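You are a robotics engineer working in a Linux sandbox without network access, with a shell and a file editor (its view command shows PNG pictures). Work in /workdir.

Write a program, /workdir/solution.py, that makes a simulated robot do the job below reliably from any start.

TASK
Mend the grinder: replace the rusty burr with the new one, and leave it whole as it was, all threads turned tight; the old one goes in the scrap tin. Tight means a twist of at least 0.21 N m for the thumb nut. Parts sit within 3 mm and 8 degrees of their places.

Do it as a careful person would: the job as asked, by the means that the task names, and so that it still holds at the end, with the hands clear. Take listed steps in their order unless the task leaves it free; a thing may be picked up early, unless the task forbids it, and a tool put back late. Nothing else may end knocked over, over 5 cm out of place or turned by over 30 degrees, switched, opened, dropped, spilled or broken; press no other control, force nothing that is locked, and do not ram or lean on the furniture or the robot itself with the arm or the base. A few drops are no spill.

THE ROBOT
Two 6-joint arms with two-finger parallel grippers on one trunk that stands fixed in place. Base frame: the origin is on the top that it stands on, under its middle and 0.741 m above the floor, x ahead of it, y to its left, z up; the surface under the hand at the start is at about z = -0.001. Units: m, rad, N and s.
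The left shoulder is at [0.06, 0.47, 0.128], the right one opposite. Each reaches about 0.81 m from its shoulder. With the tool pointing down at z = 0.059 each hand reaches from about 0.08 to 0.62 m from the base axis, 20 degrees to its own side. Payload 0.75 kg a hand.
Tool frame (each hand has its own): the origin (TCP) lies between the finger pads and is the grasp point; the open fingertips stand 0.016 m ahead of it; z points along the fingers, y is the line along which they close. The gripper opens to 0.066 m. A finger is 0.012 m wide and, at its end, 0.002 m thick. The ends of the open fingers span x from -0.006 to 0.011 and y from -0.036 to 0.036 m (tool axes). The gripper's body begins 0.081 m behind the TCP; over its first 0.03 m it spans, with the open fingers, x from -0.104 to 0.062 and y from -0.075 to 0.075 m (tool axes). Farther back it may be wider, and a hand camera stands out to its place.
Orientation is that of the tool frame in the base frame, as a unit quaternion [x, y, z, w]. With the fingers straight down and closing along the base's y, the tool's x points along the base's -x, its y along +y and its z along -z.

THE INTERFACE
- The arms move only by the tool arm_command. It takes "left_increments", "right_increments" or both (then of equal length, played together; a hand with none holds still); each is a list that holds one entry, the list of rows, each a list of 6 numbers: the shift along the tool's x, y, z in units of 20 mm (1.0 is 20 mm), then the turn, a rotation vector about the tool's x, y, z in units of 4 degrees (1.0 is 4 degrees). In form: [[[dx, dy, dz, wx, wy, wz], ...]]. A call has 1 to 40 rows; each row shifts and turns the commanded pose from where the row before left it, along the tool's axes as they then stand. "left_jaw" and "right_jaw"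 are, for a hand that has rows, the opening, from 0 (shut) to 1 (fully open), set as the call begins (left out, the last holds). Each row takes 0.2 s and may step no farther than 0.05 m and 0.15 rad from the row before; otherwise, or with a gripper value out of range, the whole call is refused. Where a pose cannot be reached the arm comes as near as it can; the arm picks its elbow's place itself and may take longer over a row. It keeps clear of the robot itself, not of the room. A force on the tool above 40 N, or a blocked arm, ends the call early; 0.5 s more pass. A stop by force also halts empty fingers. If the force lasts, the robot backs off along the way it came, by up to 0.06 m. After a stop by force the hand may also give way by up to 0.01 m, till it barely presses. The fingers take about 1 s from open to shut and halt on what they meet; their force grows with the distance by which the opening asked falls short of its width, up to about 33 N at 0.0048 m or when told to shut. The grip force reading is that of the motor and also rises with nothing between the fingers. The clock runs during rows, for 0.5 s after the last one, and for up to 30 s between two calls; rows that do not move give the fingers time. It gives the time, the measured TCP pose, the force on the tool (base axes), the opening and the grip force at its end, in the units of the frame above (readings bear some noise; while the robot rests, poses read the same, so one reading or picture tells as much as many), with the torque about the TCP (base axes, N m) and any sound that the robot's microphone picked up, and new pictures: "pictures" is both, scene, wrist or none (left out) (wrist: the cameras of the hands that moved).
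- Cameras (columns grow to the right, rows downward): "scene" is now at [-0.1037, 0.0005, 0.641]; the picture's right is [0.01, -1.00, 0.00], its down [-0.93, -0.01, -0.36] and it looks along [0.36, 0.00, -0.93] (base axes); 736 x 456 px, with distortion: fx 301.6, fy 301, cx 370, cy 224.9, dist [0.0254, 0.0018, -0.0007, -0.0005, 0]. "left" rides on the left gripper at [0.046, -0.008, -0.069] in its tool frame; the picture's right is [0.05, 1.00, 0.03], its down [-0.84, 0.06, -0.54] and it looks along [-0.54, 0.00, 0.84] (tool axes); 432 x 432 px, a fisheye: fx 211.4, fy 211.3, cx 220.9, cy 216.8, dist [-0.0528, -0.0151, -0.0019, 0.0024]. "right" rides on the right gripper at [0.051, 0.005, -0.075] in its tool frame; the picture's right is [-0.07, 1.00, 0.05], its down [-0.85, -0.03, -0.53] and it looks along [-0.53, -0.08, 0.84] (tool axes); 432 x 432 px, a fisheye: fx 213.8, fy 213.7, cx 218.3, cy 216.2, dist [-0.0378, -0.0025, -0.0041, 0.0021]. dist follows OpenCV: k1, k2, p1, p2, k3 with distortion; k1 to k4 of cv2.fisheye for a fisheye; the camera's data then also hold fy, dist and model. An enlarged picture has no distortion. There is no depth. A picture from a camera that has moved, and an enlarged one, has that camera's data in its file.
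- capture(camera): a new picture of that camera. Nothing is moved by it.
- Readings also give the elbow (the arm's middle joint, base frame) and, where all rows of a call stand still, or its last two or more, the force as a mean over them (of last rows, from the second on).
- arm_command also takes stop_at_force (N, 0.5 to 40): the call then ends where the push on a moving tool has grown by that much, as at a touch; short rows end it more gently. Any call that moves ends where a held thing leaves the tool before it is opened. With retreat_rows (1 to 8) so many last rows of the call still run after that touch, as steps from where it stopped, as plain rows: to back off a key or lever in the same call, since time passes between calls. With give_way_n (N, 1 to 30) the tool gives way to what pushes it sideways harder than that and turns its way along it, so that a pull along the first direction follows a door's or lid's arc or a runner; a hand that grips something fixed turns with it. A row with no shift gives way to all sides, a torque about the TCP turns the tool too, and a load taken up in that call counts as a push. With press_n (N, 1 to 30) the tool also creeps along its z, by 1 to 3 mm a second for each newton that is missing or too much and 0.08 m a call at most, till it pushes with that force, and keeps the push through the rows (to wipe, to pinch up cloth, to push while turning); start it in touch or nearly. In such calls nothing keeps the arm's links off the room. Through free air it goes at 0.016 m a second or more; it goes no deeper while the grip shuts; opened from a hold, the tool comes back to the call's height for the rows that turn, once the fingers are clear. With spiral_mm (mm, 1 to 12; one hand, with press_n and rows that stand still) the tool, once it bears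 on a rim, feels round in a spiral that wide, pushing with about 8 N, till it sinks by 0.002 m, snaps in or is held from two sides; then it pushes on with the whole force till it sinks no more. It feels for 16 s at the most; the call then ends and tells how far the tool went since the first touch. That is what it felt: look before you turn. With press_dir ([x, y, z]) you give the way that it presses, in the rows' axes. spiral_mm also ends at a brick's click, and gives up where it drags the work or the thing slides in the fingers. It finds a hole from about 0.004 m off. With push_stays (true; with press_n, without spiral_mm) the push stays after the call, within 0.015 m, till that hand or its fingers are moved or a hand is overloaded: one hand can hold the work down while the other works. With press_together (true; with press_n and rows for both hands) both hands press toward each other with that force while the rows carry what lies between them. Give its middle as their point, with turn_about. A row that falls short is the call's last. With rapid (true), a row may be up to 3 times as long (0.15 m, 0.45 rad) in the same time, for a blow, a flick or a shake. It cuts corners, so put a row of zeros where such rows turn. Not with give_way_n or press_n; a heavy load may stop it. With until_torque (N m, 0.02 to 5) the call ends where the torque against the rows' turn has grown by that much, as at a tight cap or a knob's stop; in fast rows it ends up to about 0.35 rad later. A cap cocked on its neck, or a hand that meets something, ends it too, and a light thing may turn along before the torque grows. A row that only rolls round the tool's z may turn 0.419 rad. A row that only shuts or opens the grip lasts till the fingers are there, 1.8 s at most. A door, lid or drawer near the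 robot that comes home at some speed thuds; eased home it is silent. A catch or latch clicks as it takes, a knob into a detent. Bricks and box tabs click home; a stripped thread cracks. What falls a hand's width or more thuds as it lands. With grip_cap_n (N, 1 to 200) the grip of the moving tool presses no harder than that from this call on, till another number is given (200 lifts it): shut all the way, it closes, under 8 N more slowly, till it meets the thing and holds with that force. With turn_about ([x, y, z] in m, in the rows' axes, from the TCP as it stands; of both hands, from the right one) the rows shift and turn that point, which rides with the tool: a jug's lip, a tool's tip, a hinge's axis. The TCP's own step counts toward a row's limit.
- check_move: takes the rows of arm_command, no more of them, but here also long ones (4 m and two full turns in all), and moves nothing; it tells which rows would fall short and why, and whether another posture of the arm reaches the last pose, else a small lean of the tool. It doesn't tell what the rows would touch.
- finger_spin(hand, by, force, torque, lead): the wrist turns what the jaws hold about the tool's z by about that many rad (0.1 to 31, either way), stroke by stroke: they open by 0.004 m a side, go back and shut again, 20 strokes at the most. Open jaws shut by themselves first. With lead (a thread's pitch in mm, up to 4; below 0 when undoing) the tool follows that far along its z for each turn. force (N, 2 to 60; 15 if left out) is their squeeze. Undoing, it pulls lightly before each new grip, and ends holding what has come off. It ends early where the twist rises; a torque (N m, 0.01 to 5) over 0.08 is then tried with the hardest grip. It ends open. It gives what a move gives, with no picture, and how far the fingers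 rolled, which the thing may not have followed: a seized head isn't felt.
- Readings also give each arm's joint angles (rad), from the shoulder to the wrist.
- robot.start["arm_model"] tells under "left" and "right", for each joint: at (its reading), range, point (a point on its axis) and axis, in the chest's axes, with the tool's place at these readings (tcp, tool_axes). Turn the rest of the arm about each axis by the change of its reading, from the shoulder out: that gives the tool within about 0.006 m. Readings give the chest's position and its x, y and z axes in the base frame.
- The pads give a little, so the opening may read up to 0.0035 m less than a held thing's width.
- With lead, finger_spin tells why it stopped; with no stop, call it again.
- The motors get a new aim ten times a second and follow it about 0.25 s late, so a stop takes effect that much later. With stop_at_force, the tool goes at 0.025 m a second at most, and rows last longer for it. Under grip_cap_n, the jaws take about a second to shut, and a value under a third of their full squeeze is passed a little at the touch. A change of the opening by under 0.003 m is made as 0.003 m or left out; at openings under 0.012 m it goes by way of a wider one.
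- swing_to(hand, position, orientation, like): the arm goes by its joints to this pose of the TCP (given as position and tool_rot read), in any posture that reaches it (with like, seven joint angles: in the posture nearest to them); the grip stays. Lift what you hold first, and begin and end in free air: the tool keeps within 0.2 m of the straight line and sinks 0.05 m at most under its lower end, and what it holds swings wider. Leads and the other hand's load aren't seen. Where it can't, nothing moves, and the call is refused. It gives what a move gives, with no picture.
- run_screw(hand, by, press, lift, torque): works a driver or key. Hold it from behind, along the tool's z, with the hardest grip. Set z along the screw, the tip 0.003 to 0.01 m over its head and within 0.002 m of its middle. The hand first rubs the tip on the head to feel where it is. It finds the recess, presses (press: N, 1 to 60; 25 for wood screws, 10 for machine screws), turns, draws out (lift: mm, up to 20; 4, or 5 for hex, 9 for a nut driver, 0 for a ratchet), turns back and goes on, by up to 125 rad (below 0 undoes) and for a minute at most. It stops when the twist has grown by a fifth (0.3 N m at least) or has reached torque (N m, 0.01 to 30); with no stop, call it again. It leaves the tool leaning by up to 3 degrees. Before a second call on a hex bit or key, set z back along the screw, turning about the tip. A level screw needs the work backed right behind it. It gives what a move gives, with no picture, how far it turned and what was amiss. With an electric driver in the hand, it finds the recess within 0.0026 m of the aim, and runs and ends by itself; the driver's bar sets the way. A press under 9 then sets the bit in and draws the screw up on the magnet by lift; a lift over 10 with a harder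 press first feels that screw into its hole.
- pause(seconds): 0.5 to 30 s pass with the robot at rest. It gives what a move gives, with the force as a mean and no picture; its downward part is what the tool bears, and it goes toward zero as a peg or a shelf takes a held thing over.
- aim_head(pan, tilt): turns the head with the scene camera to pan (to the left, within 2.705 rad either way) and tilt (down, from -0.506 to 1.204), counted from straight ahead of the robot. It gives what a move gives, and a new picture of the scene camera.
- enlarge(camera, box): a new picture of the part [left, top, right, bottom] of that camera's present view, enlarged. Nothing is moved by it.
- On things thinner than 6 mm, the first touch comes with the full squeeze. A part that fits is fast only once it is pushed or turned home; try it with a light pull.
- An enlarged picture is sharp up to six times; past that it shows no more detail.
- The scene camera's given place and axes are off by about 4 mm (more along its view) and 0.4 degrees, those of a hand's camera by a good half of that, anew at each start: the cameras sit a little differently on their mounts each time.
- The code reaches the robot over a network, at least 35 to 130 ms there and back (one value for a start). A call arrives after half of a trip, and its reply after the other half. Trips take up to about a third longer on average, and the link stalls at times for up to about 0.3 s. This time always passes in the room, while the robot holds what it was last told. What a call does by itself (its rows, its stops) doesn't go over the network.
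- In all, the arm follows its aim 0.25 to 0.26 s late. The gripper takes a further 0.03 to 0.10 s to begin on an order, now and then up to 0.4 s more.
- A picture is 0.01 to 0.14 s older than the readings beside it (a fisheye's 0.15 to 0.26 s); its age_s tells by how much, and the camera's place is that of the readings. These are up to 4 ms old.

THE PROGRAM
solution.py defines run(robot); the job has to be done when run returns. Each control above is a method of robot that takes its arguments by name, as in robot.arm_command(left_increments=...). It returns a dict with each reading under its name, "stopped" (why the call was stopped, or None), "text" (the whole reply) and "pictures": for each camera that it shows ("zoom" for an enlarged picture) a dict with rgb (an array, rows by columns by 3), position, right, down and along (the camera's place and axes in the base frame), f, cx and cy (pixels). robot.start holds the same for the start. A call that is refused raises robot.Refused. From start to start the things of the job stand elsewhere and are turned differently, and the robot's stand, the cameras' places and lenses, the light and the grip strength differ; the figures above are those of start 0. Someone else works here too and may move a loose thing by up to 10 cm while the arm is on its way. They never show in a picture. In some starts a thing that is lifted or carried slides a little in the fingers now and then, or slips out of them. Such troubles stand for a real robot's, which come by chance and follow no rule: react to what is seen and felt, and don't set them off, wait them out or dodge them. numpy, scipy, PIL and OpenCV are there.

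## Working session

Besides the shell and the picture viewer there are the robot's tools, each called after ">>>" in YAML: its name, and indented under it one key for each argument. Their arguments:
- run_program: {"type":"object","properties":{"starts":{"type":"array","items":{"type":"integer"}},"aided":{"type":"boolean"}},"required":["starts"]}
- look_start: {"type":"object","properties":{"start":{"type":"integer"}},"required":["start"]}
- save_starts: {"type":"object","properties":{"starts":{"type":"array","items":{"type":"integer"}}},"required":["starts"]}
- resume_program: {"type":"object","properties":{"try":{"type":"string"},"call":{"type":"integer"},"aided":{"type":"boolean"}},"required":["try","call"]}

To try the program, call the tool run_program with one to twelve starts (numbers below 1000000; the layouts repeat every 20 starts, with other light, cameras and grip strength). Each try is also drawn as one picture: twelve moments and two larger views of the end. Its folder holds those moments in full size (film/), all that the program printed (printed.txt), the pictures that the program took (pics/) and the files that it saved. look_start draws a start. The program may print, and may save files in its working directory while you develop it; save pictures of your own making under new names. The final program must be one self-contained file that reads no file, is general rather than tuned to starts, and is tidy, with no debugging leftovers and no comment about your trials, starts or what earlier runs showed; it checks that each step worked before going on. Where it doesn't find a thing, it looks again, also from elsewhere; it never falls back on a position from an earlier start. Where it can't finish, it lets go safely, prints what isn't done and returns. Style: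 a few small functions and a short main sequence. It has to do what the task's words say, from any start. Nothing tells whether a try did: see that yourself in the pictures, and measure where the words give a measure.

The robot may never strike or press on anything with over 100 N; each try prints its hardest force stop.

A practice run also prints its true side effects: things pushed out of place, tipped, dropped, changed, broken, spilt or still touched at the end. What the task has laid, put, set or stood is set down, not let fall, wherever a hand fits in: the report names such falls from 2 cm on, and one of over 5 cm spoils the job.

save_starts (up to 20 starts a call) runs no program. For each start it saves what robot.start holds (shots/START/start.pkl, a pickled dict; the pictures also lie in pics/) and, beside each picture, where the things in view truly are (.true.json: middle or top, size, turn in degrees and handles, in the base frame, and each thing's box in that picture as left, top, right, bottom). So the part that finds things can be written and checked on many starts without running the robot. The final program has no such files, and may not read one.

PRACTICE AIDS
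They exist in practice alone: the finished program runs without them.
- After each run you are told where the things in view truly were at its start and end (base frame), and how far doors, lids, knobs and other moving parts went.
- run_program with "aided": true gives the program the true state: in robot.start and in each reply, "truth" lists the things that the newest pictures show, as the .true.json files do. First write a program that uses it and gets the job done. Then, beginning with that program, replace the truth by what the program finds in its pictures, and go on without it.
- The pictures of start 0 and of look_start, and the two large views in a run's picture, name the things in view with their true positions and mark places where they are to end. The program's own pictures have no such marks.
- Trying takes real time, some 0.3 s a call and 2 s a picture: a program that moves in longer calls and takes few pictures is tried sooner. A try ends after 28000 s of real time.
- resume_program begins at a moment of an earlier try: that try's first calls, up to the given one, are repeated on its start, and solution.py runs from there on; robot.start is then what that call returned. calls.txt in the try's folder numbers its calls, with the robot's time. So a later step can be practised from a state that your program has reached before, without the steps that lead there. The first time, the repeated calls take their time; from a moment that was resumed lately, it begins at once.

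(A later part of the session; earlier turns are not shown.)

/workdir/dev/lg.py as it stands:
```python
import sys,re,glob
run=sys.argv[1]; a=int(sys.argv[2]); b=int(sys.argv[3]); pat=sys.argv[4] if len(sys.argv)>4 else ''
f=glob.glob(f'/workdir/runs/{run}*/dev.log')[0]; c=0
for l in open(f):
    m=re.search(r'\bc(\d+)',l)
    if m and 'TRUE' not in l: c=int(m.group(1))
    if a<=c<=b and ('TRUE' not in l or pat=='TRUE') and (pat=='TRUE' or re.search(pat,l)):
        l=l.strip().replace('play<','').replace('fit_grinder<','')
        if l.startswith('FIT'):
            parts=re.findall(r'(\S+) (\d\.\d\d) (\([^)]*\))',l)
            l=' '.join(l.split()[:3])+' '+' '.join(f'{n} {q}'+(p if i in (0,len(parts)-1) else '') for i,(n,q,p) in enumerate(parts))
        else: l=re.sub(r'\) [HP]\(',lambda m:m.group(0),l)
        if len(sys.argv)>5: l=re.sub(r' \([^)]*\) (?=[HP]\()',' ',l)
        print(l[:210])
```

>>> run_program:
  starts: [40,41,42,43,44,45,46,47,48,49,50,51]

```text
start 40: the program ran to its end; ended at 1134 s after 812 calls; force stops 1, the hardest at 64 N; side effects: none; picture: runs/027_start40/film.png
truly, at the start (base frame, m): new burr middle [0.245, -0.106, 0.021], turned -53.0 degrees; brass hopper middle [0.181, 0.019, 0.113], turned -87.0 degrees; grinder handle middle [0.183, -0.014, 0.169], turned -87.0 degrees; thumb nut middle [0.181, 0.019, 0.173], turned 83.0 degrees; rusty burr middle [0.181, 0.019, 0.096], turned -87.0 degrees; scrap tin top [0.112, 0.29, 0.003], turned -56.0 degrees; leaflet middle [0.478, -0.184, 0.132], turned -101.0 degrees; scrap tin middle [0.112, 0.29, 0.013], turned -56.0 degrees
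truly, at the end (base frame, m): new burr middle [0.181, 0.02, 0.096], turned 2.0 degrees; brass hopper middle [0.182, 0.02, 0.113], turned -90.0 degrees; grinder handle middle [0.182, -0.014, 0.17], turned -89.0 degrees; thumb nut middle [0.181, 0.019, 0.173], turned -107.0 degrees; rusty burr middle [0.111, 0.288, 0.025], turned -99.0 degrees; scrap tin top [0.112, 0.29, 0.003], turned -56.0 degrees; scrap tin middle [0.112, 0.29, 0.013], turned -56.0 degrees; leaflet middle [0.478, -0.184, 0.132], turned -101.0 degrees
[c84] Trouble: the thumb nut slipped out of the fingers.
[c116] Trouble: the thumb nut slipped out of the fingers.
[c151] Trouble: the thumb nut slipped out of the fingers.
The grinder is mended.
real 1346s cpu 101s

start 41: the program ran to its end; ended at 956 s after 725 calls; force stops 0; side effects: none; picture: runs/027_start41/film.png
truly, at the start (base frame, m): new burr middle [0.084, -0.23, 0.022], turned 156.0 degrees; brass hopper middle [0.172, -0.098, 0.114], turned -90.0 degrees; grinder handle middle [0.172, -0.132, 0.17], turned -90.0 degrees; thumb nut middle [0.172, -0.098, 0.174], turned 143.0 degrees; rusty burr middle [0.172, -0.098, 0.097], turned -90.0 degrees; scrap tin top [0.118, 0.096, 0.004], turned -91.0 degrees; leaflet middle [0.401, -0.227, 0.133], turned -95.0 degrees
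truly, at the end (base frame, m): new burr middle [0.172, -0.097, 0.097], turned 179.0 degrees; brass hopper middle [0.172, -0.097, 0.114], turned -93.0 degrees; grinder handle middle [0.171, -0.131, 0.171], turned -93.0 degrees; thumb nut middle [0.172, -0.098, 0.173], turned 26.0 degrees; rusty burr middle [0.121, 0.092, 0.026], turned -97.0 degrees; scrap tin top [0.118, 0.096, 0.004], turned -91.0 degrees; leaflet middle [0.401, -0.227, 0.133], turned -95.0 degrees
The grinder is mended.
real 1164s cpu 65s

start 42: the program ran to its end; ended at 938 s after 721 calls; force stops 0; side effects: none; picture: runs/027_start42/film.png
truly, at the start (base frame, m): new burr middle [0.142, -0.187, 0.021], turned 61.0 degrees; brass hopper middle [0.168, -0.074, 0.113], turned -89.0 degrees; grinder handle middle [0.168, -0.107, 0.17], turned -89.0 degrees; thumb nut middle [0.168, -0.074, 0.172], turned -89.0 degrees; rusty burr middle [0.168, -0.074, 0.096], turned -89.0 degrees; scrap tin top [0.103, 0.155, 0.003], turned -85.0 degrees; leaflet middle [0.468, -0.273, 0.131], turned -93.0 degrees
truly, at the end (base frame, m): new burr middle [0.168, -0.074, 0.096], turned 91.0 degrees; brass hopper middle [0.168, -0.073, 0.113], turned -89.0 degrees; grinder handle middle [0.167, -0.107, 0.17], turned -91.0 degrees; thumb nut middle [0.168, -0.074, 0.172], turned -154.0 degrees; rusty burr middle [0.098, 0.153, 0.025], turned -83.0 degrees; scrap tin top [0.103, 0.155, 0.003], turned -85.0 degrees; leaflet middle [0.468, -0.273, 0.131], turned -93.0 degrees
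The grinder is mended.
real 1135s cpu 67s

start 43: the program ran to its end; ended at 881 s after 692 calls; force stops 0; side effects: none; picture: runs/027_start43/film.png
truly, at the start (base frame, m): new burr middle [0.193, -0.205, 0.02], turned 174.0 degrees; brass hopper middle [0.229, -0.115, 0.112], turned -84.0 degrees; grinder handle middle [0.232, -0.149, 0.168], turned -84.0 degrees; thumb nut middle [0.229, -0.115, 0.173], turned -70.0 degrees; rusty burr middle [0.229, -0.115, 0.095], turned -84.0 degrees; scrap tin top [0.197, 0.171, 0.002], turned -71.0 degrees; leaflet middle [0.493, -0.244, 0.131], turned -96.0 degrees
truly, at the end (base frame, m): new burr middle [0.228, -0.115, 0.095], turned -173.0 degrees; brass hopper middle [0.228, -0.115, 0.112], turned -84.0 degrees; grinder handle middle [0.231, -0.148, 0.169], turned -86.0 degrees; thumb nut middle [0.229, -0.115, 0.172], turned -57.0 degrees; rusty burr middle [0.2, 0.159, 0.024], turned -80.0 degrees; scrap tin top [0.197, 0.171, 0.002], turned -71.0 degrees; leaflet middle [0.493, -0.244, 0.131], turned -96.0 degrees
The grinder is mended.
real 1074s cpu 58s

start 44: the program ran to its end; ended at 944 s after 683 calls; force stops 0; side effects: none; picture: runs/027_start44/film.png
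truly, at the start (base frame, m): new burr middle [0.135, -0.167, 0.022], turned 141.0 degrees; brass hopper middle [0.216, -0.067, 0.114], turned -84.0 degrees; grinder handle middle [0.219, -0.101, 0.171], turned -84.0 degrees; thumb nut middle [0.216, -0.067, 0.173], turned -84.0 degrees; rusty burr middle [0.216, -0.067, 0.097], turned -84.0 degrees; scrap tin top [0.303, 0.194, 0.004], turned -121.0 degrees; leaflet middle [0.442, -0.202, 0.132], turned -79.0 degrees; scrap tin middle [0.303, 0.194, 0.014], turned -121.0 degrees
truly, at the end (base frame, m): new burr middle [0.216, -0.067, 0.097], turned 95.0 degrees; brass hopper middle [0.216, -0.066, 0.114], turned -86.0 degrees; grinder handle middle [0.218, -0.101, 0.171], turned -87.0 degrees; thumb nut middle [0.216, -0.067, 0.173], turned 31.0 degrees; rusty burr middle [0.312, 0.18, 0.026], turned -60.0 degrees; scrap tin top [0.303, 0.194, 0.004], turned -121.0 degrees; leaflet middle [0.442, -0.202, 0.132], turned -79.0 degrees; scrap tin middle [0.303, 0.194, 0.014], turned -121.0 degrees
The grinder is mended.
real 1123s cpu 63s

start 45: the program ran to its end; ended at 1224 s after 884 calls; force stops 0; side effects: none; picture: runs/027_start45/film.png
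truly, at the start (base frame, m): new burr middle [0.24, -0.139, 0.018], turned -174.0 degrees; brass hopper middle [0.18, -0.082, 0.11], turned -89.0 degrees; grinder handle middle [0.18, -0.116, 0.167], turned -89.0 degrees; thumb nut middle [0.18, -0.082, 0.169], turned -89.0 degrees; rusty burr middle [0.18, -0.082, 0.093], turned -89.0 degrees; scrap tin top [0.079, 0.203, 0.0], turned -53.0 degrees; leaflet middle [0.479, -0.264, 0.128], turned -90.0 degrees
truly, at the end (base frame, m): new burr middle [0.18, -0.082, 0.093], turned -89.0 degrees; brass hopper middle [0.18, -0.081, 0.11], turned -89.0 degrees; grinder handle middle [0.179, -0.115, 0.167], turned -91.0 degrees; thumb nut middle [0.18, -0.082, 0.169], turned 73.0 degrees; rusty burr middle [0.082, 0.201, 0.022], turned -97.0 degrees; scrap tin top [0.079, 0.203, 0.0], turned -53.0 degrees; leaflet middle [0.479, -0.264, 0.128], turned -90.0 degrees
[c102] Trouble: the thumb nut slipped out of the fingers.
[c138] Trouble: the thumb nut slipped out of the fingers.
[c281] Trouble: the hopper slipped out of the fingers.
[c568] Trouble: the hopper is not where it should be.
The grinder is mended.
real 1594s cpu 220s

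start 46: the program ran to its end; ended at 1626 s after 1308 calls; force stops 0; side effects: none; picture: runs/027_start46/film.png
truly, at the start (base frame, m): new burr middle [0.298, -0.115, 0.02], turned -39.0 degrees; brass hopper middle [0.376, -0.045, 0.112], turned -95.0 degrees; grinder handle middle [0.373, -0.079, 0.167], turned -95.0 degrees; thumb nut middle [0.376, -0.045, 0.174], turned 126.0 degrees; rusty burr middle [0.376, -0.045, 0.095], turned -95.0 degrees; scrap tin top [0.35, 0.134, 0.002], turned -91.0 degrees; scrap tin middle [0.35, 0.134, 0.012], turned -91.0 degrees
truly, at the end (base frame, m): new burr middle [0.376, -0.045, 0.095], turned -5.0 degrees; brass hopper middle [0.377, -0.044, 0.112], turned -97.0 degrees; grinder handle middle [0.373, -0.078, 0.169], turned -96.0 degrees; thumb nut middle [0.376, -0.045, 0.172], turned -113.0 degrees; rusty burr middle [0.354, 0.132, 0.024], turned -80.0 degrees; scrap tin top [0.35, 0.134, 0.002], turned -91.0 degrees; leaflet middle [0.635, -0.378, 0.131], turned -85.0 degrees
[c669] Trouble: the hopper is not where it should be.
The grinder is mended.
real 1839s cpu 150s

start 47: the program ran to its end; ended at 976 s after 720 calls; force stops 0; side effects: none; picture: runs/027_start47/film.png
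truly, at the start (base frame, m): new burr middle [0.223, -0.089, 0.013], turned -138.0 degrees; brass hopper middle [0.331, -0.108, 0.105], turned -86.0 degrees; grinder handle middle [0.333, -0.142, 0.16], turned -86.0 degrees; thumb nut middle [0.331, -0.108, 0.166], turned 179.0 degrees; rusty burr middle [0.331, -0.108, 0.088], turned -86.0 degrees; scrap tin top [0.234, 0.152, -0.005], turned -93.0 degrees; leaflet middle [0.544, -0.388, 0.123], turned -98.0 degrees
truly, at the end (base frame, m): new burr middle [0.331, -0.107, 0.088], turned -175.0 degrees; brass hopper middle [0.331, -0.107, 0.105], turned -86.0 degrees; grinder handle middle [0.332, -0.141, 0.162], turned -88.0 degrees; thumb nut middle [0.331, -0.108, 0.164], turned 76.0 degrees; rusty burr middle [0.246, 0.151, 0.017], turned -59.0 degrees; scrap tin top [0.234, 0.152, -0.005], turned -93.0 degrees; leaflet middle [0.544, -0.388, 0.123], turned -98.0 degrees
[c556] Trouble: the thumb nut is not where it should be.
The grinder is mended.
real 1170s cpu 69s

start 48: the program ran to its end; ended at 1503 s after 1295 calls; force stops 0; side effects: none; picture: runs/027_start48/film.png
truly, at the start (base frame, m): new burr middle [0.368, -0.135, 0.021], turned 65.0 degrees; brass hopper middle [0.332, -0.012, 0.113], turned -84.0 degrees; grinder handle middle [0.336, -0.046, 0.169], turned -84.0 degrees; thumb nut middle [0.332, -0.012, 0.173], turned 174.0 degrees; rusty burr middle [0.332, -0.012, 0.096], turned -84.0 degrees; scrap tin top [0.179, 0.14, 0.003], turned -60.0 degrees; scrap tin middle [0.179, 0.14, 0.013], turned -60.0 degrees; leaflet middle [0.616, -0.14, 0.132], turned -73.0 degrees
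truly, at the end (base frame, m): new burr middle [0.332, -0.012, 0.096], turned 96.0 degrees; brass hopper middle [0.333, -0.012, 0.113], turned -85.0 degrees; grinder handle middle [0.335, -0.045, 0.17], turned -85.0 degrees; thumb nut middle [0.332, -0.012, 0.173], turned -72.0 degrees; rusty burr middle [0.175, 0.13, 0.025], turned -101.0 degrees; scrap tin top [0.179, 0.14, 0.003], turned -60.0 degrees
The grinder is mended.
real 1691s cpu 79s

start 49: the program ran to its end; ended at 1866 s after 1184 calls; force stops 0; side effects: none; picture: runs/027_start49/film.png
truly, at the start (base frame, m): new burr middle [0.248, -0.194, 0.019], turned -35.0 degrees; brass hopper middle [0.323, -0.072, 0.111], turned -95.0 degrees; grinder handle middle [0.32, -0.105, 0.168], turned -95.0 degrees; thumb nut middle [0.323, -0.072, 0.17], turned -95.0 degrees; rusty burr middle [0.323, -0.072, 0.094], turned -95.0 degrees; scrap tin top [0.315, 0.206, 0.001], turned -121.0 degrees; leaflet middle [0.504, -0.321, 0.129], turned -86.0 degrees; scrap tin middle [0.315, 0.206, 0.011], turned -121.0 degrees
truly, at the end (base frame, m): new burr middle [0.324, -0.071, 0.094], turned -5.0 degrees; brass hopper middle [0.324, -0.071, 0.111], turned 175.0 degrees; grinder handle middle [0.29, -0.067, 0.168], turned 172.0 degrees; thumb nut middle [0.323, -0.072, 0.17], turned 155.0 degrees; rusty burr middle [0.316, 0.204, 0.023], turned -71.0 degrees; scrap tin top [0.315, 0.206, 0.001], turned -121.0 degrees; leaflet middle [0.504, -0.321, 0.129], turned -86.0 degrees; scrap tin middle [0.315, 0.206, 0.011], turned -121.0 degrees
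[c139] Trouble: the crank is not on the shaft.
[c277] Trouble: the crank is not on the shaft.
[c417] Trouble: the crank is not on the shaft.
[c470] Trouble: the crank is not on the shaft.
[c646] Trouble: the crank is not where it should be.
The grinder is mended.
real 2615s cpu 806s

start 50: the program ran to its end; ended at 887 s after 675 calls; force stops 0; side effects: none; picture: runs/027_start50/film.png
truly, at the start (base frame, m): new burr middle [0.149, -0.279, 0.02], turned 21.0 degrees; brass hopper middle [0.172, -0.039, 0.112], turned -91.0 degrees; grinder handle middle [0.172, -0.074, 0.167], turned -91.0 degrees; thumb nut middle [0.172, -0.039, 0.174], turned -135.0 degrees; rusty burr middle [0.172, -0.039, 0.095], turned -91.0 degrees; scrap tin top [0.148, 0.155, 0.002], turned -90.0 degrees; leaflet middle [0.389, -0.281, 0.131], turned -95.0 degrees
truly, at the end (base frame, m): new burr middle [0.172, -0.039, 0.095], turned -2.0 degrees; brass hopper middle [0.173, -0.039, 0.112], turned -93.0 degrees; grinder handle middle [0.171, -0.073, 0.169], turned -93.0 degrees; thumb nut middle [0.172, -0.039, 0.172], turned -155.0 degrees; rusty burr middle [0.149, 0.15, 0.024], turned -80.0 degrees; scrap tin top [0.148, 0.155, 0.002], turned -90.0 degrees; leaflet middle [0.389, -0.281, 0.131], turned -95.0 degrees
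The grinder is mended.
real 1070s cpu 62s

start 51: the program ran to its end; ended at 1322 s after 1029 calls; force stops 0; side effects: none; picture: runs/027_start51/film.png
truly, at the start (base frame, m): new burr middle [0.302, -0.113, 0.012], turned -128.0 degrees; brass hopper middle [0.303, -0.006, 0.104], turned -93.0 degrees; grinder handle middle [0.302, -0.04, 0.16], turned -93.0 degrees; thumb nut middle [0.303, -0.006, 0.165], turned -14.0 degrees; rusty burr middle [0.303, -0.006, 0.087], turned -93.0 degrees; scrap tin top [0.194, 0.128, -0.006], turned -75.0 degrees; scrap tin middle [0.194, 0.128, 0.004], turned -75.0 degrees; leaflet middle [0.604, -0.211, 0.123], turned -95.0 degrees
truly, at the end (base frame, m): new burr middle [0.303, -0.006, 0.087], turned -95.0 degrees; brass hopper middle [0.304, -0.005, 0.104], turned -93.0 degrees; grinder handle middle [0.301, -0.039, 0.161], turned -94.0 degrees; thumb nut middle [0.303, -0.006, 0.164], turned -157.0 degrees; rusty burr middle [0.197, 0.123, 0.016], turned -99.0 degrees; scrap tin top [0.194, 0.128, -0.006], turned -75.0 degrees
The grinder is mended.
real 1514s cpu 70s
```

```bash
cd /workdir/dev; head -40 ../runs/027_start49/dev.log | sed -E 's/(burr|hopper|crank|nut) ([0-9.]+) \([^)]*\)/\1 \2/g' | cut -c1-200; python3 lg.py 027_start49 30 145 'FIT|TROUBLE' s
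```

```text
c0 t0 l  (296.8,469.5,314.4|h-0.1 t0.1,1.8) H F[1 1 0] M-0.01 w65.9 
c0 t0 r  (272.0,-222.1,318.6|h0.2 t-0.7,1.4) H F[0 0 0] M0.02 w65.9 
c2 t2 l play<move<go (270.3,469.8,310.8|h-0.1 t0.1,0.2) H F[6 1 7] M-0.01 w65.9 
c3 t6 r play<move<go (270.3,-470.4,308.4|h-0.2 t0.5,0.6) H F[5 1 5] M-0.03 w65.9 
c4 t7 l rest<look<calibrate (270.2,469.8,310.7|h-0.1 t0.1,0.2) H F[5 1 5] M0.02 w65.9 
  FIT1 c5 calibrate<survey<attempt ? 1.00 (-2.9,3.1,1.4|h0.1 t-0.1,-0.0)
c6 t8 r rest<look<calibrate (270.3,-470.4,308.4|h-0.2 t0.5,0.6) H F[4 1 5] M-0.06 w65.9 
  FIT2 c7 calibrate<survey<attempt ? 1.00 (-2.3,0.6,3.1|h-0.0 t-0.0,-0.0)
  FIT3 c9 find_grinder<survey<attempt ? 0.78 (-0.1,-1.0,2.3|h-0.0 t0.3,0.1)
  FIT4 c9 fit_grinder<find_grinder<survey base 0.78 (-0.0,-0.0,0.2|h-5.1 t0.2,-0.0) burr 0.91 hopper 0.87 crank 0.41 nut 0.92
  FIT5 c9 fit_grinder<find_grinder<survey base 0.65 (0.1,-0.1,-0.1|h2.4 t0.2,-0.1) burr 0.80 hopper 0.86 crank 0.34 nut 0.91
  FIT6 c9 fit_grinder<find_grinder<survey base 0.71 (0.1,-0.1,-0.0|h2.6 t0.1,-0.2) burr 0.84 hopper 0.82 crank 0.28 nut 0.93
  FIT7 c9 fit_grinder<find_grinder<survey base 0.76 (0.0,-0.1,-0.1|h3.6 t0.0,-0.3) burr 0.88 hopper 0.84 crank 0.32 nut 0.91
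  FIT8 c9 fit_grinder<find_grinder<survey base 0.73 (-0.0,-0.1,0.0|h-2.5 t-0.1,-0.3) burr 0.87 hopper 0.91 crank 0.30 nut 0.93
  FIT9 c9 fit_grinder<find_grinder<survey base 0.67 (-0.0,-0.1,-0.0|h2.7 t-0.2,-0.2) burr 0.82 hopper 0.85 crank 0.35 nut 0.91
  FIT10 c9 fit_grinder<find_grinder<survey base 0.64 (-0.1,-0.0,-0.1|h-0.9 t-0.2,-0.2) burr 0.78 hopper 0.85 crank 0.37 nut 0.96
  FIT11 c9 fit_grinder<find_grinder<survey base 0.77 (-0.0,-0.0,-0.0|h6.7 t-0.3,0.0) burr 0.92 hopper 0.92 crank 0.51 nut 0.91
  FIT12 c9 fit_grinder<find_grinder<survey base 0.65 (-0.1,0.0,-0.1|h-4.5 t-0.3,0.0) burr 0.89 hopper 0.85 crank 0.49 nut 0.96
  FIT13 c9 fit_grinder<find_grinder<survey base 0.63 (-0.1,0.1,-0.2|h-0.5 t-0.2,0.2) burr 0.80 hopper 0.83 crank 0.55 nut 0.91
  FIT14 c9 fit_grinder<find_grinder<survey base 0.65 (-0.0,0.1,-0.1|h3.5 t-0.1,0.3) burr 0.84 hopper 0.84 crank 0.57 nut 0.93
  FIT15 c9 fit_grinder<find_grinder<survey base 0.84 (-0.0,0.1,-0.1|h0.3 t-0.0,0.3) burr 0.89 hopper 0.97 crank 0.85 nut 0.46
  FIT16 c9 fit_grinder<find_grinder<survey base 0.62 (0.0,0.1,-0.1|h-0.3 t0.1,0.2) burr 0.83 hopper 0.87 crank 0.40 nut 0.92
  FIT17 c9 fit_grinder<find_grinder<survey base 0.64 (0.0,0.1,-0.0|h5.8 t0.2,0.2) burr 0.81 hopper 0.86 crank 0.47 nut 0.93
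  FIT18 c9 fit_grinder<find_grinder<survey base 0.65 (0.1,-0.0,0.0|h1.3 t0.2,0.1) burr 0.86 hopper 0.89 crank 0.47 nut 0.91
c12 t26 r play<open<face_grinder (270.1,-470.8,308.4|h-0.2 t0.8,0.5) H(12.9,402.7,306.1|h-174.9 t0.8,0.5) F[4 0 5] M-0.03 w51.1 
c13 t30 r play<move<go (265.5,-158.4,216.7|h57.0 t-1.2,-40.1) H(46.2,92.1,214.4|h-117.7 t-1.2,-40.1) F[0 1 4] M0.00 w51.1 
c14 t32 r rest<look<locate (265.1,-157.7,216.3|h57.0 t-1.2,-40.1) H(46.6,91.4,214.0|h-117.7 t-1.2,-40.1) F[1 0 4] M0.01 w51.1 
  FIT19 c15 fit_grinder<locate<face_grinder base 0.80 (1.8,0.1,-6.9|h-0.6 t-0.6,-1.6) burr 0.90 hopper 0.61 crank 0.51 nut 0.87
c16 t34 r play<move<go (317.5,-69.8,200.5|h57.8 t-0.0,-0.6) H(2.6,-0.9,198.2|h-116.9 t-0.0,-0.6) F[ -6 -10  -4] M0.01 w51.1 
c17 t35 r play<move<go (319.5,-69.9,207.5|h57.0 t0.1,-0.6) H(0.6,-1.1,205.2|h-117.7 t0.1,-0.6) F[ -8 -10  -5] M0.04 w51.1 
c18 t36 r rest<look<locate (319.6,-69.9,207.6|h57.0 t0.1,-0.6) H(0.5,-1.1,205.3|h-117.7 t0.1,-0.6) F[ -6 -10  -5] M0.01 w51.1 
  FIT20 c19 fit_grinder<locate<confirm base 0.88 (0.7,-1.5,-0.1|h-0.3 t-0.2,0.3) burr 0.52 hopper 0.81 crank 0.27 nut 0.84
c20 t38 r play<move<lower (324.0,-70.1,188.9|h57.1 t-0.4,-0.6) H(-3.9,-1.3,186.6|h-117.6 t-0.4,-0.6) F[6 8 3] M0.01 w51.1 
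c21 t39 r play<move<lower (321.3,-72.1,184.6|h57.2 t0.1,0.3) H(-1.4,0.9,182.3|h-117.5 t0.1,0.3) F[ 6 10  3] M-0.02 w51.1 
c22 t39 r play<move<lower (319.6,-71.0,183.6|h57.5 t0.5,0.4) H(0.4,-0.0,181.3|h-117.2 t0.5,0.4) F[6 9 3] M0.00 w51.1 
c23 t40 r play<move<lower (319.6,-70.6,182.8|h57.5 t0.5,0.4) H(0.4,-0.4,180.5|h-117.2 t0.5,0.4) F[6 7 3] M-0.05 w51.1 
c24 t41 r play<move<lower (320.0,-70.1,181.9|h57.6 t0.6,0.2) H(0.0,-0.9,179.6|h-117.1 t0.6,0.2) F[5 8 4] M-0.03 w51.1 
c25 t42 r play<move<lower (319.0,-71.5,176.7|h57.7 t0.4,0.7) H(0.9,0.6,174.4|h-117.0 t0.4,0.7) F[ 6 10  3] M-0.05 w51.1 
c26 t45 r play<move<go (320.1,-72.1,178.3|h-99.5 t-0.1,-0.4) H(-0.3,1.1,176.0|h85.8 t-0.1,-0.4) F[ 0 -2 -4] M0.03 w51.1 
c27 t46 r rest<look<locate (320.2,-72.1,178.3|h-99.8 t-0.1,-0.3) H(-0.3,1.1,176.0|h85.5 t-0.1,-0.3) F[ 0  1 -4] M0.03 w51.1 
FIT22 c35 locate<confirm base 0.65(0.1,-0.1,0.1|h0.0 t0.0,0.0) burr 0.60 hopper 0.79 crank 0.38 nut 0.87(0.1,0.2,0.2|h0.0 t-0.1,-0.6)
FIT23 c44 locate<confirm base 0.65(0.1,0.0,-0.1|h0.1 t-0.0,-0.1) burr 0.42 hopper 0.79 crank 0.38 nut 0.87(0.0,-0.1,0.2|h0.2 t0.4,-0.4)
FIT24 c53 locate<confirm base 0.65(0.0,0.0,0.1|h0.1 t-0.0,0.1) burr 0.48 hopper 0.80 crank 0.72 nut 0.84(-0.3,-0.1,0.2|h-0.1 t0.7,-0.1)
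FIT25 c60 locate<confirm base 0.65(-0.4,0.1,-0.1|h-0.1 t0.0,0.1) burr 0.55 hopper 0.80 crank 0.69 nut 0.86(0.2,0.0,-0.1|h-0.1 t0.7,0.3)
FIT26 c71 locate<confirm base 0.62(0.4,0.3,0.0|h-0.0 t0.1,-0.1) burr 0.51 hopper 0.78 crank 0.67 nut 0.83(0.1,-0.1,0.2|h0.0 t-0.0,0.4)
FIT27 c84 locate<confirm base 0.64(-0.3,-0.5,0.1|h0.1 t-0.1,0.0) burr 0.47 hopper 0.75 crank 0.69 nut 0.83(-0.3,-0.1,0.1|h0.0 t-0.3,0.4)
FIT28 c101 see_held<set_down<lay_aside nut 0.76(-0.2,-0.4,-1.6|h-0.3 t-2.9,2.7)
FIT29 c126 sight<look_again<set_down nut 0.78(-0.8,1.0,-1.3|h0.5 t-1.2,1.6)
FIT30 c135 locate<face_grinder base 0.76(1.7,1.9,-0.2|h-0.2 t0.2,-0.2) burr 0.72 hopper 0.80 crank 0.44(1.5,1.1,-0.8|h2.0 t-0.1,0.3)
FIT31 c139 locate<confirm base 0.83(-0.1,1.1,-1.3|h-0.2 t0.2,-0.1) burr 0.81 hopper 0.73 crank 0.49(-0.2,0.8,-1.8|h-2.2 t-0.1,-0.2)
TROUBLE c139 the crank is not on the shaft
FIT32 c143 sight<find<lay_aside crank 0.16(1.5,0.3,-0.2|h-0.7 t0.4,-0.4)
FIT33 c144 sight<find<lay_aside crank 0.17(0.3,-1.8,-0.2|h-0.1 t-0.1,-0.4)
FIT34 c145 sight<find<lay_aside crank 0.15(1.8,0.5,0.2|h-0.2 t0.3,0.2)
```

```bash
cd /workdir/dev; python3 lg.py 027_start40 70 200 'turn_nut|tug|close|lift|TROUBLE|confirm|go' s; echo; python3 lg.py 027_start45 90 180 'turn_nut|tug|close|lift|TROUBLE|confirm' s
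```

```text
c70 t154 r close<grip_nut H(0.0,0.3,183.1|h6.1 t-0.2,-0.1) F[0 0 0] M-0.01 w27.9
c71 t162 r move<turn_nut P(0.0,0.8,171.6|h94.7 t0.7,-0.7) F[1 1 1] M-0.02 w27.9
c72 t163 r move<tug P(0.0,0.8,171.7|h94.9 t0.7,-0.7) F[ -2  -9 -11] M-0.02 w27.9
c73 t164 r move<tug P(-0.1,0.8,171.7|h95.0 t0.6,-0.5) F[ -2 -12 -18] M-0.02 w27.9
c75 t170 r move<go H(-1.5,0.5,187.5|h6.2 t0.2,0.5) F[ 1  0 -2] M-0.01 w51.9
FIT27 c77 locate<confirm base 0.92(0.4,0.4,0.1|h-0.0 t-0.0,-0.1) burr 0.53 hopper 0.96 crank 0.90 nut 0.91(0.5,-0.2,0.0|h-0.0 t0.4,0.1)
c80 t175 r close<grip_nut H(1.2,0.0,182.0|h4.6 t0.1,-0.2) F[-1 -4  0] M-0.01 w27.9
c81 t183 r move<turn_nut P(0.5,0.3,175.1|h50.4 t0.7,0.3) F[3 9 3] M-0.07 w27.9
c82 t184 r move<tug P(0.5,0.3,175.5|h50.5 t0.6,0.3) F[ -2 -10  -8] M-0.02 w27.9
c83 t185 r move<lift P(1.1,-0.7,186.1|h50.6 t0.8,0.4) F[ -4 -13  -6] M-0.06 w25.6
TROUBLE c84 the thumb nut slipped out of the fingers
c84 t186 r move<lift H(2.1,-1.4,198.0|h-39.7 t-0.2,0.1) F[ 0 -1  0] M0.01 w0.0 stopped in row 1 (right hand): the held thing left the tool; the comma
c85 t187 r move<go H(3.7,-2.3,226.4|h-39.7 t-0.5,0.3) F[ -5 -16  -8] M-0.01 w0.0
c86 t194 r move<go H(488.8,63.8,304.4|h87.6 t0.9,0.6) F[-5  0 -7] M-0.08 w0.0
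c102 t213 r move<go H(61.7,-15.5,227.3|h163.2 t-0.9,-16.1) F[-1 -8 -4] M-0.03 w51.4
c105 t216 r move<go H(-3.6,1.4,204.2|h163.5 t0.0,-1.2) F[ -3 -15  -6] M0.00 w51.4
FIT77 c107 locate<confirm base 0.91(-0.6,-1.5,0.1|h-0.5 t-0.3,0.1) burr 0.58 hopper 0.97 crank 0.90 nut 0.90(-0.4,-0.7,0.6|h1.4 t-0.4,0.1)
c111 t224 r move<go H(2.0,1.0,185.3|h5.8 t0.1,-0.1) F[ 1  2 -2] M0.06 w51.4
FIT78 c113 locate<confirm base 0.94(-2.0,-1.1,0.0|h0.3 t-0.2,0.4) burr 0.47 hopper 0.94 crank 0.89 nut 0.87(-0.8,-0.2,-0.2|h-0.4 t-0.3,0.9)
c115 t227 r close<grip_nut H(-0.6,0.3,183.5|h5.0 t0.1,0.2) F[3 8 0] M0.01 w27.9
TROUBLE c116 the thumb nut slipped out of the fingers
c116 t230 r move<turn_nut H(-5.4,-23.8,184.5|h84.0 t0.2,1.3) F[-2 -9 -4] M0.01 w0.0 stopped in row 10 (right hand): the held thing left the tool; the comm
c117 t232 r move<go H(-5.0,-24.5,227.3|h83.9 t0.4,1.4) F[ -3 -18  -8] M-0.01 w0.0
c118 t238 r move<go H(489.0,64.4,302.7|h86.9 t0.8,0.4) F[-5  0 -6] M-0.01 w0.0
c119 t238 r move<go H(489.0,66.3,309.1|h87.3 t0.4,0.2) F[-4  0 -6] M0.04 w0.0
c135 t258 r move<go H(63.0,-14.8,223.9|h162.9 t-0.9,-15.9) F[-2 -9 -4] M-0.03 w51.4
c136 t258 r move<go H(56.7,-16.9,230.2|h163.6 t-0.0,-17.0) F[-3 -9 -4] M-0.06 w51.4
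c139 t262 r move<go H(-3.1,1.2,205.2|h163.4 t0.2,-1.0) F[ -3 -16  -7] M0.02 w51.4
FIT128 c141 locate<confirm base 0.94(-0.5,-1.5,0.3|h-0.4 t-0.3,0.1) burr 0.63 hopper 0.96 crank 0.89 nut 0.88(-0.2,-0.6,0.7|h1.2 t-0.4,0.1)
c145 t270 r move<go H(1.8,-0.9,187.9|h6.0 t-0.0,-0.1) F[ 1  5 -1] M-0.06 w51.4
FIT129 c147 locate<confirm base 0.93(-1.6,-0.5,-0.1|h0.4 t-0.2,0.3) burr 0.48 hopper 0.95 crank 0.82 nut 0.86(-0.7,0.2,-0.2|h-0.1 t-0.2,0.7)
c150 t277 r close<grip_nut H(-0.2,-0.5,181.8|h44.6 t0.5,-0.5) F[ 2 12  2] M-0.01 w27.9
TROUBLE c151 the thumb nut slipped out of the fingers
c151 t281 r move<turn_nut H(14.4,-21.0,185.4|h140.0 t-0.7,3.8) F[1 4 2] M0.02 w0.0 stopped in row 14 (right hand): the force on the tool passed its limit
c152 t282 r move<go H(18.4,-20.2,225.5|h139.2 t-1.1,4.2) F[ -4 -17  -8] M0.07 w0.0
c153 t288 r move<go H(489.8,66.4,303.7|h87.2 t0.7,0.5) F[-4  0 -6] M-0.03 w0.0
c154 t288 r move<go H(489.1,67.2,309.4|h87.2 t0.2,0.4) F[-3 -1 -6] M0.08 w0.0
c170 t306 r move<go H(60.8,-13.2,226.7|h162.8 t-0.8,-15.8) F[-2 -8 -4] M-0.05 w51.9
c171 t307 r move<go H(55.3,-16.8,227.4|h163.7 t-0.3,-16.8) F[-1 -2 -2] M-0.04 w51.9
c174 t310 r move<go H(-0.3,-1.3,206.6|h163.3 t0.2,-1.3) F[ -2 -15  -7] M0.02 w51.9
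FIT179 c176 locate<confirm base 0.95(-0.3,-2.1,0.1|h-0.3 t-0.4,0.0) burr 0.63 hopper 1.00 crank 0.89 nut 0.86(-0.3,-0.7,0.5|h0.8 t-0.5,0.1)
c182 t319 r move<go H(-0.9,1.0,181.9|h6.0 t-0.2,0.1) F[2 8 2] M0.00 w51.9
FIT180 c184 locate<confirm base 0.91(-2.0,-0.6,0.2|h0.3 t-0.2,0.3) burr 0.46 hopper 0.94 crank 0.87 nut 0.89(-0.9,0.2,0.0|h-0.9 t-0.1,0.7)
c187 t324 r close<grip_nut H(0.0,0.0,181.9|h11.9 t-0.5,-0.3) F[ -3 -15  -8] M0.03 w28.1
c188 t332 r move<turn_nut P(0.8,0.2,174.5|h-39.1 t-0.1,0.6) F[-1 -6 -2] M-0.05 w27.9
c189 t333 r move<tug P(0.8,0.3,174.5|h-39.1 t-0.1,0.6) F[ -2 -10  -7] M-0.04 w27.9
c190 t334 r move<tug P(1.0,0.5,177.6|h-39.1 t-0.2,0.6) F[ -4 -12  -7] M0.03 w27.9
c191 t335 r move<lift P(1.3,0.2,188.4|h-39.1 t-0.3,0.9) F[ -4 -15  -7] M-0.03 w27.9
c192 t336 r move<lift P(0.8,0.3,191.4|h-39.1 t-0.3,0.9) F[ -4 -16  -8] M-0.04 w27.9
c193 t336 r move<lift P(0.9,0.4,198.7|h-39.2 t-0.1,0.3) F[ -4 -17  -8] M0.00 w27.9
c194 t339 r move<go P(175.6,-41.5,196.8|h-132.3 t0.3,0.3) F[1 9 3] M-0.01 w27.9
c195 t342 r move<go P(177.3,-41.5,95.4|h-133.2 t-1.0,-0.4) F[0 1 3] M0.01 w27.9
c198 t346 r move<go P(176.3,-42.1,35.2|h-132.9 t-0.1,-0.2) F[0 1 3] M0.04 w27.9

c95 t177 r close<grip_nut H(-1.0,-0.1,182.4|h4.5 t0.2,0.2) F[2 4 2] M-0.02 w28.0
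c96 t186 r move<turn_nut P(0.2,-0.0,172.0|h4.4 t0.1,0.2) F[ 0 -1  2] M-0.04 w28.0
c97 t186 r move<tug P(0.6,0.1,172.0|h4.6 t0.2,0.2) F[-1 -1 -2] M0.00 w28.0
c98 t187 r move<tug P(0.9,0.2,173.9|h4.6 t0.2,0.1) F[-1 -4 -6] M-0.01 w28.0
c99 t188 r move<tug P(1.1,-0.1,175.4|h4.6 t0.2,-0.0) F[-2 -4 -6] M0.01 w28.0
c100 t189 r move<lift P(2.9,-0.6,181.8|h4.6 t0.0,-0.6) F[-1 -5 -5] M0.01 w28.0
c101 t190 r move<lift P(0.7,0.2,189.8|h4.6 t0.2,-0.2) F[ 0 -3 -5] M-0.01 w28.0
TROUBLE c102 the thumb nut slipped out of the fingers
c102 t192 r move<lift H(0.0,0.6,209.5|h-40.1 t0.1,-0.1) F[-2 -4 -2] M-0.01 w0.0 stopped in row 2 (right hand): the held thing left the tool; the comma
FIT77 c125 locate<confirm base 0.99(1.2,0.1,-1.3|h0.0 t0.1,-0.3) burr 0.86 hopper 0.97 crank 0.85 nut 0.85(0.2,-0.2,-0.9|h0.1 t-0.1,-0.2)
FIT78 c135 locate<confirm base 0.86(-2.2,0.0,0.2|h0.2 t-0.1,0.3) burr 0.59 hopper 0.96 crank 0.89 nut 0.87(-1.2,0.4,-0.2|h-0.4 t0.1,0.8)
c137 t228 r close<grip_nut H(-0.3,0.1,183.9|h4.6 t0.2,-0.1) F[-2 -8  0] M0.03 w28.0
TROUBLE c138 the thumb nut slipped out of the fingers
c138 t232 r move<turn_nut H(-7.4,-24.9,183.7|h99.0 t0.6,1.8) F[0 1 1] M0.02 w0.0 stopped in row 12 (right hand): the held thing left the tool; the comm
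FIT128 c161 locate<confirm base 0.99(0.8,0.9,-1.3|h0.1 t0.2,-0.2) burr 0.70 hopper 0.96 crank 0.82 nut 0.87(0.2,0.4,-1.0|h-0.0 t0.3,-0.2)
FIT129 c170 locate<confirm base 0.95(-2.5,-0.2,0.1|h0.2 t-0.2,0.3) burr 0.55 hopper 0.94 crank 0.89 nut 0.93(-1.5,-0.3,-0.2|h0.5 t-0.3,0.9)
c172 t269 r close<grip_nut H(-0.1,-0.3,182.9|h24.3 t-0.0,-0.3) F[-1 -1  0] M-0.01 w28.0
c173 t277 r move<turn_nut P(0.8,0.2,171.8|h-85.9 t-0.0,0.8) F[ 0 -4  0] M0.01 w28.0
c174 t277 r move<tug P(0.9,0.3,172.0|h-85.8 t0.0,0.7) F[-2 -7 -4] M-0.04 w28.0
c175 t278 r move<tug P(1.1,0.2,174.2|h-85.8 t0.1,0.6) F[-2 -6 -5] M-0.02 w28.0
c176 t279 r move<tug P(1.7,0.2,176.9|h-85.9 t0.3,0.7) F[-3 -9 -4] M-0.02 w28.0
c177 t280 r move<lift P(2.3,-0.1,181.7|h-85.8 t0.6,0.5) F[-2 -8 -4] M0.00 w28.0
c178 t281 r move<lift P(1.2,0.5,192.3|h-85.7 t0.3,0.7) F[-2 -6 -5] M-0.05 w28.0
c179 t282 r move<lift P(1.2,0.6,198.1|h-85.6 t0.4,0.7) F[-1 -7 -6] M-0.03 w28.0
```

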